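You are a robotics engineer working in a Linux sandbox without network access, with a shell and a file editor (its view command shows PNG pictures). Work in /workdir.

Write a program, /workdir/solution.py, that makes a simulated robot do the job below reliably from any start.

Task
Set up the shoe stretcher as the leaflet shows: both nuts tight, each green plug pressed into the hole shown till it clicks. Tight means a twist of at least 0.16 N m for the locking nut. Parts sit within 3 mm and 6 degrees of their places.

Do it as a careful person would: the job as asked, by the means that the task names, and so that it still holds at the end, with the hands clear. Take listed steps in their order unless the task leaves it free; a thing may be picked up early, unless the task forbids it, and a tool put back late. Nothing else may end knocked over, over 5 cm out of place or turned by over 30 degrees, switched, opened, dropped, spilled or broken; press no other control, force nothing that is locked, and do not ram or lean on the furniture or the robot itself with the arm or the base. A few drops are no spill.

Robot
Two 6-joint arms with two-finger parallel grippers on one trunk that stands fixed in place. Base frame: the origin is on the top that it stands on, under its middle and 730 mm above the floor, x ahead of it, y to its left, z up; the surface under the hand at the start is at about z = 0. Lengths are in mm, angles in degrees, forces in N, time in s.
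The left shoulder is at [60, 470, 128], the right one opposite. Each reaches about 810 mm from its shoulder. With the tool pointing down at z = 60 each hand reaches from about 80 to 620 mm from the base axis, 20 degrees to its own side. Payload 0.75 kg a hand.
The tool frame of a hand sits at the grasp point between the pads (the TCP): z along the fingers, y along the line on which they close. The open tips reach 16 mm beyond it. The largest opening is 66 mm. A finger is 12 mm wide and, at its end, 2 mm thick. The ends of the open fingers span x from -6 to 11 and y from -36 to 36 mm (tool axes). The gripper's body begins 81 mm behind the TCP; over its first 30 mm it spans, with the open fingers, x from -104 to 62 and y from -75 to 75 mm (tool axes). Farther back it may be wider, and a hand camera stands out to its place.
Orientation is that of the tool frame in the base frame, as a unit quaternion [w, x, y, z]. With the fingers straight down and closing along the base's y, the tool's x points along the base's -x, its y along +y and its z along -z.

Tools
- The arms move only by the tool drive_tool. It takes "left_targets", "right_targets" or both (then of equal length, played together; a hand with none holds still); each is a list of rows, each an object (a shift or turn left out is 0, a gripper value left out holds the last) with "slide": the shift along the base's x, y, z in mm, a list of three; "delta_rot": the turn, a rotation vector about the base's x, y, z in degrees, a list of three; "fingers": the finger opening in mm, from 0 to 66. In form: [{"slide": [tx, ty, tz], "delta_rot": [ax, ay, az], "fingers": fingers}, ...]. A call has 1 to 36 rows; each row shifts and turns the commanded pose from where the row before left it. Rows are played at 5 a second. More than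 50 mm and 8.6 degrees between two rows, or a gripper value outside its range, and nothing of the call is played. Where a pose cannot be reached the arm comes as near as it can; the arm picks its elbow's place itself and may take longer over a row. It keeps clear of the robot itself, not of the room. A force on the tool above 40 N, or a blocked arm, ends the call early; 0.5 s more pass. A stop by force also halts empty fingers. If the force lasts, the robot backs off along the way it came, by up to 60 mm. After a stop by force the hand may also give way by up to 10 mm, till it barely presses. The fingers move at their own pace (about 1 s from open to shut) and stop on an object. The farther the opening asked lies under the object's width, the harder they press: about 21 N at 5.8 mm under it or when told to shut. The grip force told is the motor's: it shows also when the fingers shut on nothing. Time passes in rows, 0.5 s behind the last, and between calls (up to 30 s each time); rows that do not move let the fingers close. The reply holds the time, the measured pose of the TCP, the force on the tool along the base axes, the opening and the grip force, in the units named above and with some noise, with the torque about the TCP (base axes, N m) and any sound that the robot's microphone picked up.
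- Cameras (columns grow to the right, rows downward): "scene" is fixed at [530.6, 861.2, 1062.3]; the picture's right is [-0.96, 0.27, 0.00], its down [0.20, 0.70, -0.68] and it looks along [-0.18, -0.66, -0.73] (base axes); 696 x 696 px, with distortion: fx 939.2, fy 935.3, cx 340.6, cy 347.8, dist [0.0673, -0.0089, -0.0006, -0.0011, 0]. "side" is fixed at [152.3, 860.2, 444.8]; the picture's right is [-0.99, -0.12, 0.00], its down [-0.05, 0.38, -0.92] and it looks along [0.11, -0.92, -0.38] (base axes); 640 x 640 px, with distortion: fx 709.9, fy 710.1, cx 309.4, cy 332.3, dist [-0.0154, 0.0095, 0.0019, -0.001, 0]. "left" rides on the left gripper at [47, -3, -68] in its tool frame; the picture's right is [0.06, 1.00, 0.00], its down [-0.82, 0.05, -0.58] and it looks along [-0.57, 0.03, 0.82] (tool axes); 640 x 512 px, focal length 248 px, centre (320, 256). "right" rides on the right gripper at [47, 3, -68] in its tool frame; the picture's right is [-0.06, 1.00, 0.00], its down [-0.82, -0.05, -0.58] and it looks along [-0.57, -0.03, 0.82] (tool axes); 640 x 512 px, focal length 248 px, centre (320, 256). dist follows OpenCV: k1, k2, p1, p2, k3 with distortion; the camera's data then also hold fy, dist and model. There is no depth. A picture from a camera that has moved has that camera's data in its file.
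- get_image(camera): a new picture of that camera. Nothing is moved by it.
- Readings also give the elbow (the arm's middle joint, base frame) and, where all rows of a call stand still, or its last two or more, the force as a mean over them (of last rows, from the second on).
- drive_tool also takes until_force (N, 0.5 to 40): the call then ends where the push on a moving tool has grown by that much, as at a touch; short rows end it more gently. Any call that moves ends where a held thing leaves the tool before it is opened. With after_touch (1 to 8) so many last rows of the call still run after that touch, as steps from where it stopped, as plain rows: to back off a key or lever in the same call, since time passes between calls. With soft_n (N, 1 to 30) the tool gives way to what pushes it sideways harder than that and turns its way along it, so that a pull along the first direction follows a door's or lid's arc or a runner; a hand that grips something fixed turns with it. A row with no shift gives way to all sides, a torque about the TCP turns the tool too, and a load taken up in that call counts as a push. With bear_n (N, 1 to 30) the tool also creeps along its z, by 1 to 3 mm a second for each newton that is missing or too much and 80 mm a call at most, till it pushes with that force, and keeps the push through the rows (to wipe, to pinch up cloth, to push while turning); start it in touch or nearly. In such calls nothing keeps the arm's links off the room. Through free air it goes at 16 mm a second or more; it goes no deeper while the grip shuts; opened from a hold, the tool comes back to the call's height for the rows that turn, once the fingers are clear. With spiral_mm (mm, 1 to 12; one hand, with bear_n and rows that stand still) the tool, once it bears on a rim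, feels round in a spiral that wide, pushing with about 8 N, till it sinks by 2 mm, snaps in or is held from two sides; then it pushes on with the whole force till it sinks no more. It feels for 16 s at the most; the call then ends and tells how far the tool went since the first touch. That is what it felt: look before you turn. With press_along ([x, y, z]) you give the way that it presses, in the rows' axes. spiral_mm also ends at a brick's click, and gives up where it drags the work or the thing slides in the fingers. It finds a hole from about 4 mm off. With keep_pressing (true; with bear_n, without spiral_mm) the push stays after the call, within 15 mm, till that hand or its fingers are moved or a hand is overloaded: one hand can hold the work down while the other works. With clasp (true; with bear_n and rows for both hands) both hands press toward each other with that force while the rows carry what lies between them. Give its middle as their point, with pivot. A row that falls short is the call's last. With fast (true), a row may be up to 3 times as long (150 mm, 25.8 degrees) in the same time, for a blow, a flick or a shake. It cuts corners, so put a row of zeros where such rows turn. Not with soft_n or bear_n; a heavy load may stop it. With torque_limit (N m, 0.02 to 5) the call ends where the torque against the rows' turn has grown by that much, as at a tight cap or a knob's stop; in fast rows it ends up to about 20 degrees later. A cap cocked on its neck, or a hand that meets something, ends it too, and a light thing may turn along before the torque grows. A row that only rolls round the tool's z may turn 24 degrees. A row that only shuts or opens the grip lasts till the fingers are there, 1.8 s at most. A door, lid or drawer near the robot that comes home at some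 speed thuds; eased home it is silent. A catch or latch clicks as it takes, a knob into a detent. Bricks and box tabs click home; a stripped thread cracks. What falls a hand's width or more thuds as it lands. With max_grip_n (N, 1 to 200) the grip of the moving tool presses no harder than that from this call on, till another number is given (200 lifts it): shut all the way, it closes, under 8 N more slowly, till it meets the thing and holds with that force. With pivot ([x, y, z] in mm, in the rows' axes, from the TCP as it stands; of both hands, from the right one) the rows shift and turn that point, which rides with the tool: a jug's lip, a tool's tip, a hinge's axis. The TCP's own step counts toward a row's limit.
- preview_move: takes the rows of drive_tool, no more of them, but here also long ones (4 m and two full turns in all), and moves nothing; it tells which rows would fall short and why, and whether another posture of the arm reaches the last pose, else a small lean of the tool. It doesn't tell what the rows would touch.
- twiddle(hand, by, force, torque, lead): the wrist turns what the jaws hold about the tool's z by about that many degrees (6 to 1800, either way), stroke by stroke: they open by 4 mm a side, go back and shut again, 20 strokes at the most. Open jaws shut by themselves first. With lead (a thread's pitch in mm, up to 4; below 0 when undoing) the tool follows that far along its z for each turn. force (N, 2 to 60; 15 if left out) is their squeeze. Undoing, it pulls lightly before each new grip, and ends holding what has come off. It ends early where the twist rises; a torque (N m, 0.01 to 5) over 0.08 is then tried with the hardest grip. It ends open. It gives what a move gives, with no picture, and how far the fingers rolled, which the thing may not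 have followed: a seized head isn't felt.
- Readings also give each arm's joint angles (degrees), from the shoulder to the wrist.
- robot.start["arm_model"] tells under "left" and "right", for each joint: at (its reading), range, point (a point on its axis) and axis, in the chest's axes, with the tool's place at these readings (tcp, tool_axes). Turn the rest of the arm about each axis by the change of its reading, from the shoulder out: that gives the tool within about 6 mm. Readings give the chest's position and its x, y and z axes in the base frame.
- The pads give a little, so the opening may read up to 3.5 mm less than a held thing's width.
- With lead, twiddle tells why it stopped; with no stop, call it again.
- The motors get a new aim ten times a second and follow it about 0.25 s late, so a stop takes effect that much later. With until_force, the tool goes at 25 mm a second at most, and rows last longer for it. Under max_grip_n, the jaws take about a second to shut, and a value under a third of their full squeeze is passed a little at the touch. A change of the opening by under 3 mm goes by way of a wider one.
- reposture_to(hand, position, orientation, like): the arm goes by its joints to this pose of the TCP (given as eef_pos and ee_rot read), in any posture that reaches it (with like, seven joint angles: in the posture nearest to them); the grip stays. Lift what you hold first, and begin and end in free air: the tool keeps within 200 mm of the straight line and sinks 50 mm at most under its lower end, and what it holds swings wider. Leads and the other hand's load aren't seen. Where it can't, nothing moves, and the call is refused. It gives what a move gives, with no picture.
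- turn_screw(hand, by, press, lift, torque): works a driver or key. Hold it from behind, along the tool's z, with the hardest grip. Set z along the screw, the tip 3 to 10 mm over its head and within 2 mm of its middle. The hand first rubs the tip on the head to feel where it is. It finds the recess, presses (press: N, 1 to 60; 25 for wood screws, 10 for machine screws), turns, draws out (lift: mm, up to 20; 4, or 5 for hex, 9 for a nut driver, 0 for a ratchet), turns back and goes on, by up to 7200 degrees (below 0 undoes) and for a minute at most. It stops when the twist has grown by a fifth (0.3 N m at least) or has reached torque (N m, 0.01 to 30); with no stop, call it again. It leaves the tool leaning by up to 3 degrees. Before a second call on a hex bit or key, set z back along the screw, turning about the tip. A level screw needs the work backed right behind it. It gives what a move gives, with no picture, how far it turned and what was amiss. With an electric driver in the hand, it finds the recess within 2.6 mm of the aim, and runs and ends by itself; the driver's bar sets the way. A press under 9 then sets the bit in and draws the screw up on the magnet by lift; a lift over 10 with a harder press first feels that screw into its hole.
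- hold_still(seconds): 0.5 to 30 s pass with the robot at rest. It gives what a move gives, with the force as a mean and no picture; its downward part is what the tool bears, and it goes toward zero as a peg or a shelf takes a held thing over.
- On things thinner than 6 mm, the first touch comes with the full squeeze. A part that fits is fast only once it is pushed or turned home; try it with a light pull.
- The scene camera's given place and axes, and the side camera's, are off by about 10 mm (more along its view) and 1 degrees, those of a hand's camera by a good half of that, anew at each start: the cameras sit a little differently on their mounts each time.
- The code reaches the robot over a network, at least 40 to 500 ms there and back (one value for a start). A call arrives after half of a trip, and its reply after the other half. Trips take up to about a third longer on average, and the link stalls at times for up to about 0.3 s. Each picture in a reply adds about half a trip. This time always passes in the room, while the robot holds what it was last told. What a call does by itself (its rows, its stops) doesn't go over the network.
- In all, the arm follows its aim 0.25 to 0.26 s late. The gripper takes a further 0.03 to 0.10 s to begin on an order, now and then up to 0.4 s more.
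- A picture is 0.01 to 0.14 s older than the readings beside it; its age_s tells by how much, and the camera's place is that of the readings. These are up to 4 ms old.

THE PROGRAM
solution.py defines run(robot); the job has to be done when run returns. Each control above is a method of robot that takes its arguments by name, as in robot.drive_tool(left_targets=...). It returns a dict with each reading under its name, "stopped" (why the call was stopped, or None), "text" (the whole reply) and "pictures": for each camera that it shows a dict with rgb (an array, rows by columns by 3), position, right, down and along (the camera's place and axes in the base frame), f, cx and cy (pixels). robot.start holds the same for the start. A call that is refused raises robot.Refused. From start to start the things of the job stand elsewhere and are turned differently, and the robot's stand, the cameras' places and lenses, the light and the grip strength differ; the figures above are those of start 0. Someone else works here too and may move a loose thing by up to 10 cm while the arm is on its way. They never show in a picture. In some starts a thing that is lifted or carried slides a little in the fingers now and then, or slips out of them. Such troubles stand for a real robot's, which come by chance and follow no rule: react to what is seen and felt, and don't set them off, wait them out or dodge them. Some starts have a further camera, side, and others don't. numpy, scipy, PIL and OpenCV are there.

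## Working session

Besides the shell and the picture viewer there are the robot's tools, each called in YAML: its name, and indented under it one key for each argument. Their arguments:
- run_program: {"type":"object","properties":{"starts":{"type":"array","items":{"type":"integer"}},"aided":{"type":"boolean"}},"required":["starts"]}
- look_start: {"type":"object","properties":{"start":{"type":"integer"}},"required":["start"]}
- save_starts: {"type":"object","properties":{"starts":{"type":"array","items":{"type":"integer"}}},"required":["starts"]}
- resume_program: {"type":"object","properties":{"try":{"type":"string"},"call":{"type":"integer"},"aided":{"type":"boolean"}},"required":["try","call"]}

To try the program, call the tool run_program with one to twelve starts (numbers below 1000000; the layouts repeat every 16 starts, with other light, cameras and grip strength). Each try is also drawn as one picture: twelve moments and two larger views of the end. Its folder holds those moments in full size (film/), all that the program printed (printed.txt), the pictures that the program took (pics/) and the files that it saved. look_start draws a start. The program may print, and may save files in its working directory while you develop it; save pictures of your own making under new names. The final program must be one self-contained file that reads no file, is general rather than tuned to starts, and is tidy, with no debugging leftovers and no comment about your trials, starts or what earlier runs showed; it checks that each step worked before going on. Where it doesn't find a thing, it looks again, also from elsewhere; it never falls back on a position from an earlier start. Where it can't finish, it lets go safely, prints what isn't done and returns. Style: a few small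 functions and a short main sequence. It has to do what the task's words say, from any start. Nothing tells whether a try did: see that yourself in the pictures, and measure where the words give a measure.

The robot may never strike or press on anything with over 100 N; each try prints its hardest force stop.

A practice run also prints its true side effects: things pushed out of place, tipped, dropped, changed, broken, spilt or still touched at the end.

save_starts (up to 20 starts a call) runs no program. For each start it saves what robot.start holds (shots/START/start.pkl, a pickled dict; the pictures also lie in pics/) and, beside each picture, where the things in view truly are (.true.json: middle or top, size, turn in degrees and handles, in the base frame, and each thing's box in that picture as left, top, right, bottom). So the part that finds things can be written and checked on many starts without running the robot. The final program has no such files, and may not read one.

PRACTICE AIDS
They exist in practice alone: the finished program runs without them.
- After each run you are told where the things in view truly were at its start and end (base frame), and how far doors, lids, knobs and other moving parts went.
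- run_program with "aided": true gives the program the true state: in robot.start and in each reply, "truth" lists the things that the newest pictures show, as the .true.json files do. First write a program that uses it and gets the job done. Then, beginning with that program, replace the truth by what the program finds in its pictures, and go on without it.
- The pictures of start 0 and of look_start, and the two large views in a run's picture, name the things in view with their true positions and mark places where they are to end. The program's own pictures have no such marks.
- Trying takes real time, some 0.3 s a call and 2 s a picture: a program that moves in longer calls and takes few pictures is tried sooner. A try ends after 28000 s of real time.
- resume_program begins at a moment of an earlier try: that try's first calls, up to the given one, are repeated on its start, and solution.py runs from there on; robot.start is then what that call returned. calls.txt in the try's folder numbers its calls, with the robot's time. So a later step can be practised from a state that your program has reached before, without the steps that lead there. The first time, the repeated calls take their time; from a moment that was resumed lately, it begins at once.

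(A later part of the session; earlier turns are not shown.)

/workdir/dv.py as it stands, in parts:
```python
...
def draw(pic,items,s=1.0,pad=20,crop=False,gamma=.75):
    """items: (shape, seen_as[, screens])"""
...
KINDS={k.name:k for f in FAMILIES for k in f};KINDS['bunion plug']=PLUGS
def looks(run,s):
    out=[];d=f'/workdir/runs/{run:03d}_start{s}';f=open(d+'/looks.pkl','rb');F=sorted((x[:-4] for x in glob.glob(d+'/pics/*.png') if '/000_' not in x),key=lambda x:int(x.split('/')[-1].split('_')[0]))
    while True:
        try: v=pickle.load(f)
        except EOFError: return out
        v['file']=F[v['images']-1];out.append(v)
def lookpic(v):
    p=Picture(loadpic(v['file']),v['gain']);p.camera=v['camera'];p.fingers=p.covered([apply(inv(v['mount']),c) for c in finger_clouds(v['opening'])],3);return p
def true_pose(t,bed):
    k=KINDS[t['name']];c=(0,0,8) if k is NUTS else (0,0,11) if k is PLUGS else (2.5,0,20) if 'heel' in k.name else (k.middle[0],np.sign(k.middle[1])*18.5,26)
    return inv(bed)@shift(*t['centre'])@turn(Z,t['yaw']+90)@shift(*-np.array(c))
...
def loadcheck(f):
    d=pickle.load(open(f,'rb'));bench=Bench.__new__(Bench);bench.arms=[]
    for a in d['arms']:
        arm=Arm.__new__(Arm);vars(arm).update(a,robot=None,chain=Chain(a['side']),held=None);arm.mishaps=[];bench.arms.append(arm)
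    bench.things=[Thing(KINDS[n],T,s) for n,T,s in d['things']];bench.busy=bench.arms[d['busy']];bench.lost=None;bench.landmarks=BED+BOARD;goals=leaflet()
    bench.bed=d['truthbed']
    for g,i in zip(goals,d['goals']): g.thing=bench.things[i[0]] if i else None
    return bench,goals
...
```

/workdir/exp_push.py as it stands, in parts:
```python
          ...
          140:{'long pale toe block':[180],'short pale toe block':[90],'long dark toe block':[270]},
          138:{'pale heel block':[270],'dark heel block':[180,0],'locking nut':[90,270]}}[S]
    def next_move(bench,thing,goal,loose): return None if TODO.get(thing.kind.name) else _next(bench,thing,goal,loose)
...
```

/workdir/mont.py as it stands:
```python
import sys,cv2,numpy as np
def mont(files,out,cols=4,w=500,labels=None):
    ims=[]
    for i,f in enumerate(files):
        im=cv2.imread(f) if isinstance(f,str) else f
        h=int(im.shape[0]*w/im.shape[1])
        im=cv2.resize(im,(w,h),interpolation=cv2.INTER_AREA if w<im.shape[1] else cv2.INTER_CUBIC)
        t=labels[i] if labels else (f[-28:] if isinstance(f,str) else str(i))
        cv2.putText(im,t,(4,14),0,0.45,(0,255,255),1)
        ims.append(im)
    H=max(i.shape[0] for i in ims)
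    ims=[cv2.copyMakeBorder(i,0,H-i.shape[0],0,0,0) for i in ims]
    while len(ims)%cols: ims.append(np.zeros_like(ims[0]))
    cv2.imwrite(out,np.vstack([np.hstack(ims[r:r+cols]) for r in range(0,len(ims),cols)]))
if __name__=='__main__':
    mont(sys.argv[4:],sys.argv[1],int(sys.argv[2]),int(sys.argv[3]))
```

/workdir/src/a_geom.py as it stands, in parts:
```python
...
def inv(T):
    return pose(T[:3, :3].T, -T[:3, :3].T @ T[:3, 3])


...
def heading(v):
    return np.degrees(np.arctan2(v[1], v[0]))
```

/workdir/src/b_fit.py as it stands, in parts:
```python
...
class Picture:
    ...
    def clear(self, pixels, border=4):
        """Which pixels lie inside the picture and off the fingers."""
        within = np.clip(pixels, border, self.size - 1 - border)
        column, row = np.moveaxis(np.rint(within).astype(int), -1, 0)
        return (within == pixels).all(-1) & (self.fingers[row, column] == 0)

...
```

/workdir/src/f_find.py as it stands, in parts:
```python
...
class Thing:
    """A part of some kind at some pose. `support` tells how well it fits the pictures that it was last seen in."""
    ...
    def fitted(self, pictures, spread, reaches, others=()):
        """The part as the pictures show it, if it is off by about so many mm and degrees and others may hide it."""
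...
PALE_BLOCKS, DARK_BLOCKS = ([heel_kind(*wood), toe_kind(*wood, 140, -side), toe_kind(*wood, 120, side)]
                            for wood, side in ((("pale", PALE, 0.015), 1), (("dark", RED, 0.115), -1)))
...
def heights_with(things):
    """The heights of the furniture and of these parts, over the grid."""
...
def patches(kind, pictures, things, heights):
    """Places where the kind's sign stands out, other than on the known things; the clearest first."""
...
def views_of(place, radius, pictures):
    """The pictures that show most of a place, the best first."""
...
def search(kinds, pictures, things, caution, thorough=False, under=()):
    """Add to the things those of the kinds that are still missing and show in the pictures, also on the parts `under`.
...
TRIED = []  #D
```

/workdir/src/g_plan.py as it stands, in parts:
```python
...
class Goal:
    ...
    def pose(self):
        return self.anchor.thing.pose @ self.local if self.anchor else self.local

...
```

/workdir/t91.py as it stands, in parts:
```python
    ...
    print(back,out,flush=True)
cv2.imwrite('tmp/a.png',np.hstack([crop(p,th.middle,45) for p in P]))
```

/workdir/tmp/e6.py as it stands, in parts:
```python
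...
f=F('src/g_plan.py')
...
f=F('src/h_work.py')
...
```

```bash
cd /workdir && cat > t96.py <<'EOF'
from dv import *
import dv
L=looks(39,138);b,goals=loadcheck('runs/039_start138/check64.pkl');k=KINDS['pale heel block']
V=[v for v in L if 22<=v['n']<=32];print([(v['n'],v['call']) for v in V])
V=[v for v in V if v['call']>64]
t=[t for t in V[0]['truth'] if t['name']=='pale heel block'][0];T=true_pose(t,V[0]['bed'])
ims=[]
for n in (2,len(V)):
    P=[lookpic(v) for v in V[:n]];th=list(b.things);dv.TRIED.clear()
    print('patches',patches(k,P,th,heights_with([]))[:8].round().tolist())
    search(PALE_BLOCKS,P,th,.17,True)
    for place,fits in dv.TRIED:
        if np.linalg.norm(place[:2]-(64,329))<50:
            print(place,[('%.2f'%f.support,int(f.tilt),int(heading(f.pose[:3,0])),*f.middle.round().tolist()) for f in fits])
            views=views_of(place,.6*140,P)[:2];tr=Thing(k,T).fitted(views,(8,8,6,10,10,10),(10,6,4,2.5));t2=Thing(k,T).fitted(views,(8,8,6,10,10,10),(10,6,4,2.5),b.things)
            print('true start',tr.support,tr.tilt,t2.support,t2.tilt)
            ims+=[cv2.resize(draw(p,[(k.shape,inv(p.camera)@T)],400,25,True),(400,400)) for p in views]
cv2.imwrite('tmp/a.png',np.hstack(ims[:4]))
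EOF
python3 t96.py
```

```text
[(22, 66), (23, 68), (24, 70), (25, 72), (26, 74), (27, 76), (28, 79), (29, 81), (30, 83), (31, 85), (32, 87)]
patches [[50.0, 334.0, 12.0], [-92.0, 250.0, 12.0], [-204.0, 614.0, 0.0], [96.0, 728.0, 0.0], [88.0, 638.0, 0.0], [46.0, 416.0, 24.0], [0.0, 416.0, 24.0], [132.0, 412.0, 24.0]]
[ 50. 334.  12.] [('0.75', 1, 0, 64.0, 328.0, 33.0), ('0.75', 1, 0, 64.0, 328.0, 33.0), ('0.74', 1, 0, 64.0, 328.0, 33.0), ('0.63', 92, -25, 61.0, 331.0, 44.0), ('0.65', 86, -27, 61.0, 332.0, 45.0), ('0.65', 85, 41, 61.0, 328.0, 44.0), ('0.48', 82, -176, 59.0, 332.0, 27.0), ('0.49', 82, -176, 59.0, 332.0, 27.0), ('0.54', 93, 0, 57.0, 331.0, 47.0), ('0.56', 85, 0, 60.0, 332.0, 43.0), ('0.49', 92, 175, 62.0, 331.0, 33.0), ('0.50', 91, 174, 62.0, 331.0, 32.0), ('0.77', 165, 1, 65.0, 327.0, 21.0), ('0.43', 166, 161, 63.0, 328.0, 24.0), ('0.78', 165, 1, 65.0, 327.0, 21.0)]
true start 0.7469666827980342 1.6401978469139455 0.7469666827980342 1.6401978469139455
patches [[-110.0, 304.0, 22.0], [50.0, 334.0, 12.0], [-92.0, 250.0, 12.0], [-114.0, 254.0, 22.0], [-104.0, -298.0, 22.0], [-112.0, -242.0, 22.0], [-102.0, -258.0, 22.0], [-110.0, 224.0, 22.0]]
[ 50. 334.  12.] [('0.75', 0, 0, 65.0, 329.0, 28.0), ('0.75', 0, 0, 65.0, 329.0, 27.0), ('0.75', 0, 0, 65.0, 329.0, 28.0), ('0.58', 94, -35, 61.0, 332.0, 46.0), ('0.56', 84, -43, 60.0, 333.0, 48.0), ('0.53', 86, 31, 60.0, 328.0, 48.0), ('0.53', 83, 179, 60.0, 333.0, 41.0), ('0.56', 83, 179, 60.0, 333.0, 41.0), ('0.59', 94, 0, 61.0, 333.0, 37.0), ('0.62', 83, 1, 61.0, 333.0, 42.0), ('0.55', 94, 177, 61.0, 333.0, 36.0), ('0.49', 83, 175, 60.0, 329.0, 35.0), ('0.82', 164, 0, 66.0, 328.0, 17.0), ('0.42', 178, 159, 59.0, 330.0, 25.0), ('0.82', 164, 0, 66.0, 328.0, 17.0)]
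true start 0.7534963675243056 0.5551890838892265 0.7534963675243056 0.5551890838892265
```

View /workdir/tmp/a.png

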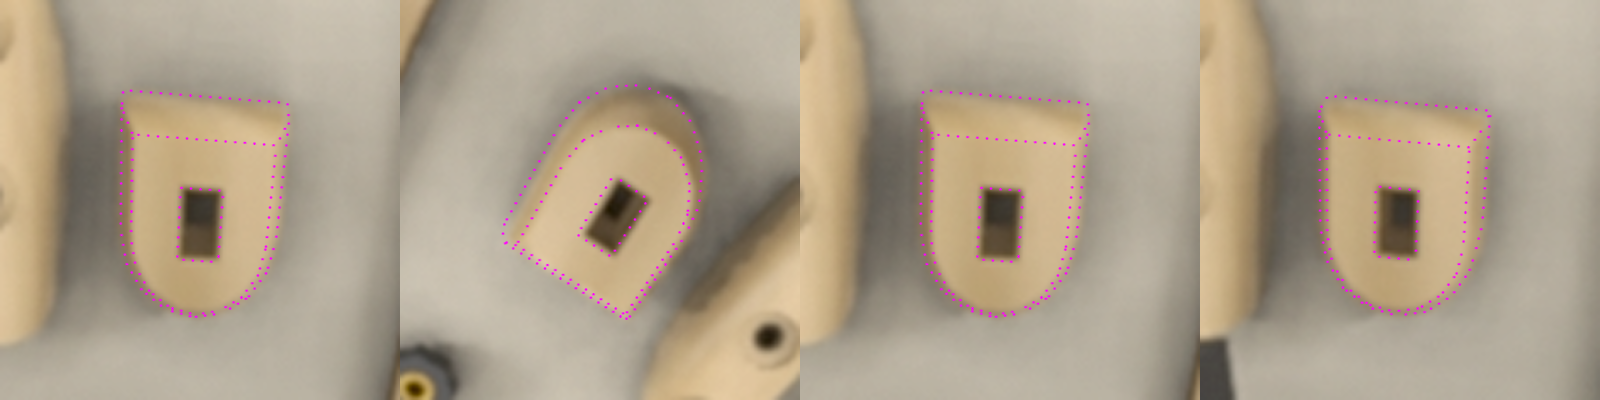

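```bash
cd /workdir && ls && wc -l src/*.py
```

```text
ba.py
devlib.py
devlog.py
dl.sh
dv.py
ed.py
exp.py
exp_inject.py
exp_push.py
fin.sh
geo.py
lay.py
lint.py
mk.sh
mock.py
mock0.py
mont.py
o0.txt
o1.txt
pics
plot.py
runs
shots
sm.sh
solution.py
src
src_bak10
src_bak11
src_bak12
src_bak13
src_bak14
src_bak5
src_bak8
src_bak9
start0
t1.py
t10.py
t11.py
t12.py
t13.py
t14.py
t15.py
t16.py
t17.py
t18.py
t19.py
t2.py
t20.py
t21.py
t22.py
t23.py
t24.py
t25.py
t26.py
t27.py
t28.py
t29.py
t3.py
t30.py
t31.py
t32.py
t33.py
t34.py
t35.py
t36.py
t37.py
t38.py
t39.py
t4.py
t40.py
t41.py
t42.py
t43.py
t44.py
t45.py
t46.py
t47.py
t48.py
t49.py
t5.py
t50.py
t51.py
t52.py
t53.py
t54.py
t55.py
t56.py
t57.py
t58.py
t59.py
t6.py
t60.py
t61.py
t62.py
t63.py
t64.py
t65.py
t66.py
t67.py
t68.py
t69.py
t7.py
t70.py
t71.py
t72.py
t73.py
t74.py
t75.py
t76.py
t77.py
t78.py
t79.py
t8.py
t80.py
t81.py
t82.py
t83.py
t84.py
t85.py
t86.py
t87.py
t88.py
t9.py
t90.py
t91.py
t92.py
t93.py
t94.py
t95.py
t96.py
tl.sh
tmp
   84 src/a_geom.py
  217 src/b_fit.py
  106 src/c_shapes.py
   34 src/d_kin.py
  298 src/e_arm.py
  209 src/f_find.py
  219 src/g_plan.py
  412 src/h_work.py
  129 src/i_main.py
 1708 total
```

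```bash
cd /workdir && cat src/f_find.py
```

```text
# ---------------------------------------------------------------- finding the parts

class Grip:
    """A way to pinch a part: at a point where it is so wide `across`, with the fingers opened so far around it and
    their tips passing the point by `overlap`. `cost` tells how much less handy it is than the best way."""

    def __init__(self, point, width, opening, overlap, cost=0, across=Y):
        self.point, self.width, self.opening = point, width, opening
        self.overlap, self.cost, self.across = overlap, cost, across


class Kind:
    """A kind of part. `looks` are the colour that gives it away, its body's tint, how much of that it shows at least,
    and the least support at which it counts as seen. `lean` is the tool's lean that shows it best when it is held."""

    def __init__(self, name, shape, looks, grips, count=1, lean=0):
        self.name, self.shape, self.body, self.count, self.round = name, shape, shape[0], count, count > 1
        self.sign, self.tint, self.least, self.needed = looks
        self.grips, self.lean = grips, lean
        self.skin = along_edges([piece for piece in shape if piece.planes is not None], 4)
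        self.points = np.vstack([piece.points for piece in shape])
        self.middle = (self.body.points.min(0) + self.body.points.max(0)) / 2
        self.size = np.ptp(self.body.points, axis=0).max()
        on_end = X if self.middle[0] > -10 else -X
        self.ups = [turn(Y, angle)[:3, 2] for angle in (0, 90, 180, 45, 135)] if self.round else [Z, on_end, Y, -Y, -Z]

    def resting(self, up, yaw, place):
        """The pose in which it lies on a place."""
        T = turn(Z, yaw) @ swing(up, Z) @ shift(*-self.middle)
        return shift(*place) @ shift(z=-apply(T, self.points)[:, 2].min()) @ T


class Thing:
    """A part of some kind at some pose. `support` tells how well it fits the pictures that it was last seen in."""

    def __init__(self, kind, pose, support=0.0, edges=0):
        self.kind, self.pose, self.support, self.middle = kind, pose, support, apply(pose, kind.middle)
        self.seen, self.score = support > kind.needed, (support - kind.needed) * edges
        self.tilt = angle_between(pose[:3, 2], Z)

    def take(self, other):
        """Take over the pose and the support of another view of this part."""
        vars(self).update(vars(other))

    def fitted(self, pictures, spread, reaches, others=()):
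        """The part as the pictures show it, if it is off by about so many mm and degrees and others may hide it."""
        kind, about = self.kind, shift(*self.middle)
        sights = [Sight(picture, kind.shape, inv(picture.camera) @ about, inv(about) @ self.pose,
                        [(other.kind.body, inv(picture.camera) @ other.pose) for other in others], 250)
                  for picture in pictures]
        fit = Fit(sights, spread_of(*spread), reaches)
        found = about @ fit.correction @ inv(about) @ self.pose
        inner = apply(found, kind.middle + 0.7 * (kind.body.points - kind.middle))
        pixels = [picture.project(inner) for picture in pictures]
        colours = np.vstack([picture.sample(uv)[picture.clear(uv)] for picture, uv in zip(pictures, pixels)])
        coloured = len(colours) > 0 and np.percentile(traits(colours) @ kind.tint, 60) > kind.least
        return Thing(kind, found, fit.support if coloured and fit.count > 15 else 0.0, fit.count)

    def squared(self):
        """The same round part with its y axis level, and upright, on its side or upside down if it nearly is."""
        tilt = 90 * round(self.tilt / 90) if abs(self.tilt - 90 * round(self.tilt / 90)) < 7 else self.tilt
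        yaw = heading(self.pose[:3, 2]) if tilt % 180 else 0
        square = shift(*self.middle) @ turn(Z, yaw) @ turn(Y, tilt) @ shift(*-self.kind.middle)
        return Thing(self.kind, square, self.support)

    def covers(self, point, margin):
        """Whether a point lies over or under the part."""
        corners = apply(self.pose, self.kind.points)[:, :2].astype(np.float32)
        return cv2.pointPolygonTest(cv2.convexHull(corners), tuple(map(float, point[:2])), True) > -margin


def heel_kind(wood, tint, least):
    grips = [Grip((0, 0, 18), 52, 66, 8), Grip((0, 0, 28), 51, 59, 6, 2), Grip((0, 0, 31), 50, 59, 5, 5),
             Grip((-18, 0, 20), 40, 56, 8, across=Z)]
    return Kind(f"{wood} heel block", heel_shape(tint), (tint, tint, least, 0.6), grips)


def toe_kind(wood, tint, least, length, bulge):
    x = -0.43 * length
    grips = [Grip((x, 18.5 * bulge, 26), 37.5, 56, 6), Grip((x, 18.2 * bulge, 31), 37, 45, 5, 2),
             Grip((-63, 18.5 * bulge, 19.5), 39, 58, 6, across=Z),
             Grip((-0.23 * length, 17.8 * bulge, 33), 35.5, 44, 5, 14),
             Grip((-0.65 * length, 18 * bulge, 24), 36, 44, 5, 14)]
    name = f"{'long' if length > 130 else 'short'} {wood} toe block"
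    return Kind(name, toe_shape(length, bulge, tint), (tint, tint, least, 0.7), grips)


PALE_BLOCKS, DARK_BLOCKS = ([heel_kind(*wood), toe_kind(*wood, 140, -side), toe_kind(*wood, 120, side)]
                            for wood, side in ((("pale", PALE, 0.015), 1), (("dark", RED, 0.115), -1)))
NUTS = Kind("locking nut", NUT, (BRASS, GREY, -0.06, 0.5),
            [Grip((0, 0, 10), 29, 44, 5), Grip((0, 0, 10), 29, 37, 4, 2)], count=2)
PLUGS = Kind("plug", PLUG, (GREEN, GREEN, 0.12, 0.72),
             [Grip((0, 0, 13.5), 20, 35, 3.5), Grip((0, 0, 13.5), 20, 27, 3, 2)], count=4, lean=-15)
FAMILIES = [DARK_BLOCKS, PALE_BLOCKS, [PLUGS], [NUTS]]
WEDGES = [piece.points for piece in BED if piece.tint == YELLOW and piece.points[:, 2].max() > 45]


def heights_with(things):
    """The heights of the furniture and of these parts, over the grid."""
    heights = FLOOR
    for thing in things:
        points, layers = apply(thing.pose, thing.kind.skin), np.zeros_like(FLOOR)
        for level in np.linspace(points[:, 2].min(), points[:, 2].max() - 2, 12):
            cells = np.transpose(cells_of(points[points[:, 2] >= level])[::-1]).astype(np.int32)
            cv2.fillConvexPoly(layers, cv2.convexHull(cells), level + 2)
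        heights = np.maximum(heights, layers)
    return heights


def patches(kind, pictures, things, heights):
    """Places where the kind's sign stands out, other than on the known things; the clearest first."""
    places = np.dstack([GRID, heights])[60:330]
    cells = places + (10 if kind.round else 22) * Z
    known = WEDGES + [apply(thing.pose, thing.kind.points) for thing in things]
    contrast = np.zeros(cells.shape[:2])
    for picture in pictures:
        free = copy.copy(picture)
        clouds = [apply(inv(picture.camera), cloud) for cloud in known]
        free.fingers = picture.fingers | picture.covered([cloud for cloud in clouds if cloud[:, 2].min() > 0], 2)
        pixels = free.project(cells)
        seen = (free.clear(pixels) & (unit(cells - free.camera[:3, 3])[..., 2] < -0.55)).astype(np.float32)
        level = np.zeros_like(seen)
        level[seen > 0] = traits(free.sample(pixels)[seen > 0]) @ kind.sign
        near, wide = (cv2.GaussianBlur(level, (0, 0), k) / (cv2.GaussianBlur(seen, (0, 0), k) + 0.05)
                      for k in np.array([1, 2.5]) * (3 if kind.round else 6))
        contrast = np.maximum(contrast, (near - wide) * seen)
    peaks = (contrast > 0.012) & (contrast == cv2.dilate(contrast, np.ones((13, 13))))
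    return places[peaks][np.argsort(-contrast[peaks])]


def guesses(kind, ups, picture, place):
    """For each way to lie, the part near the place whose outline best fits the colours."""
    steps = np.linspace(-1, 1, 17) * max(0.4 * kind.size, 14)
    offsets = np.array(list(itertools.product(steps, steps, [0])))
    width = 0.05 * kind.size * picture.f / np.linalg.norm(place - picture.camera[:3, 3]) + 1
    for up in ups:
        for yaw in range(0, 360, 12 if not kind.round else 360 if abs(up[2]) > 0.99 else 30):
            T = kind.resting(up, yaw, place)
            points, normals, tints = outline(picture, kind.shape, inv(picture.camera) @ T, most=60)
            if len(points) < 10:
                yield Thing(kind, T)
                continue
            pixels = picture.project(apply(T, points) + offsets[:, None])
            change = traits(picture.sample(pixels - width * normals)) - traits(picture.sample(pixels + width * normals))
            change = np.where(tints.any(1), (change * tints).sum(2) / 0.04, np.minimum(abs(change[..., 3]), 0.6))
            score = (np.clip(change, -0.5, 1) * picture.clear(pixels)).mean(1)
            yield Thing(kind, shift(*offsets[score.argmax()]) @ T, score.max())


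def views_of(place, radius, pictures):
    """The pictures that show most of a place, the best first."""
    def worth(picture):
        shown = picture.clear(picture.project(np.vstack([circle(k * radius, 15) for k in (0.4, 1)]) + place)).mean()
        sight = picture.camera[:3, 3] - place
        return shown ** 2 * max(unit(sight)[2], 0) * 300 / np.linalg.norm(sight)

    return [picture for picture in sorted(pictures, key=worth, reverse=True) if worth(picture) > 0.15]


def best_fit(kinds, pictures, place, thorough):
    """The part at the place that best fits the pictures, of any of the kinds; if thorough, also a toppled block."""
    fits = []
    for kind in kinds:
        count, reaches = (2, (6, 4, 2.5)) if kind.round else (3, (10, 6, 4, 2.5))
        for up in kind.ups[:5 if thorough or kind.round else 1]:
            likely = sorted(guesses(kind, [up], pictures[0], place), key=lambda guess: -guess.support)[:count]
            fits += [guess.fitted(pictures, (8, 8, 6, 10, 10, 10), reaches) for guess in likely]
    TRIED.append((place, fits))  #D
    return max((fit for fit in fits if fit.covers(place, 5)), default=Thing(kinds[0], np.eye(4)),
               key=lambda fit: fit.support - 0.06 * (fit.tilt > 30 and not fit.kind.round))


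def way_of_lying(kind, pictures, place, others):
    """The round part near the place, lying in the way that best fits close pictures from several sides.
    It rests on the place, unless the pictures together show it clearly higher or lower."""
    fits = [[guess.fitted([picture], (3, 3, 1.5, 8, 8, 8), (6, 4, 2.5), others)
             for guess in guesses(kind, kind.ups, picture, place)] for picture in pictures]
    TRIED.append((place, list(zip(*fits))))  #D
    best = max(zip(*fits), key=lambda same: sum(fit.score for fit in same))
    lying = max(best, key=lambda fit: fit.score)
    between = Thing(kind, shift(*np.mean([fit.middle for fit in best], 0) - lying.middle) @ lying.pose)
    sunk = between.fitted(pictures, (4, 4, 8, 3, 3, 3), (14, 8, 4, 2.5), others)
    note("      sunk %.2f %.2f" % (lying.support, sunk.support), (sunk.middle - lying.middle).round(1))  #D
    return (sunk if sunk.seen and abs(sunk.middle - lying.middle)[2] > 4.5 else lying).squared()


def missing(kinds, things):
    return [kind for kind in kinds if sum(thing.kind is kind for thing in things) < kind.count]


def search(kinds, pictures, things, caution, thorough=False, under=()):
    """Add to the things those of the kinds that are still missing and show in the pictures, also on the parts `under`.
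    A doubtful find counts if it has so much more support than it needs."""
    def vacant(point, margin):
        return not any(thing.covers(point, margin) for thing in things if thing not in under)

    known, doubtful = [thing for thing in things if thing not in under], []
    for place in patches(kinds[0], pictures, known, heights_with(under))[:25]:
        views = views_of(place, 0.6 * max(kind.size for kind in kinds), pictures)[:2]
        if missing(kinds, things) and views and vacant(place, 5):
            best = best_fit(missing(kinds, things), views, place, thorough)
            if best.seen and vacant(best.middle, 0):
                (things if best.support > 0.82 else doubtful).append(best)
    for thing in sorted(doubtful, key=lambda thing: -thing.support):
        if missing([thing.kind], things) and vacant(thing.middle, 0) and thing.support > thing.kind.needed + caution:
            things.append(thing)
TRIED = []  #D
```

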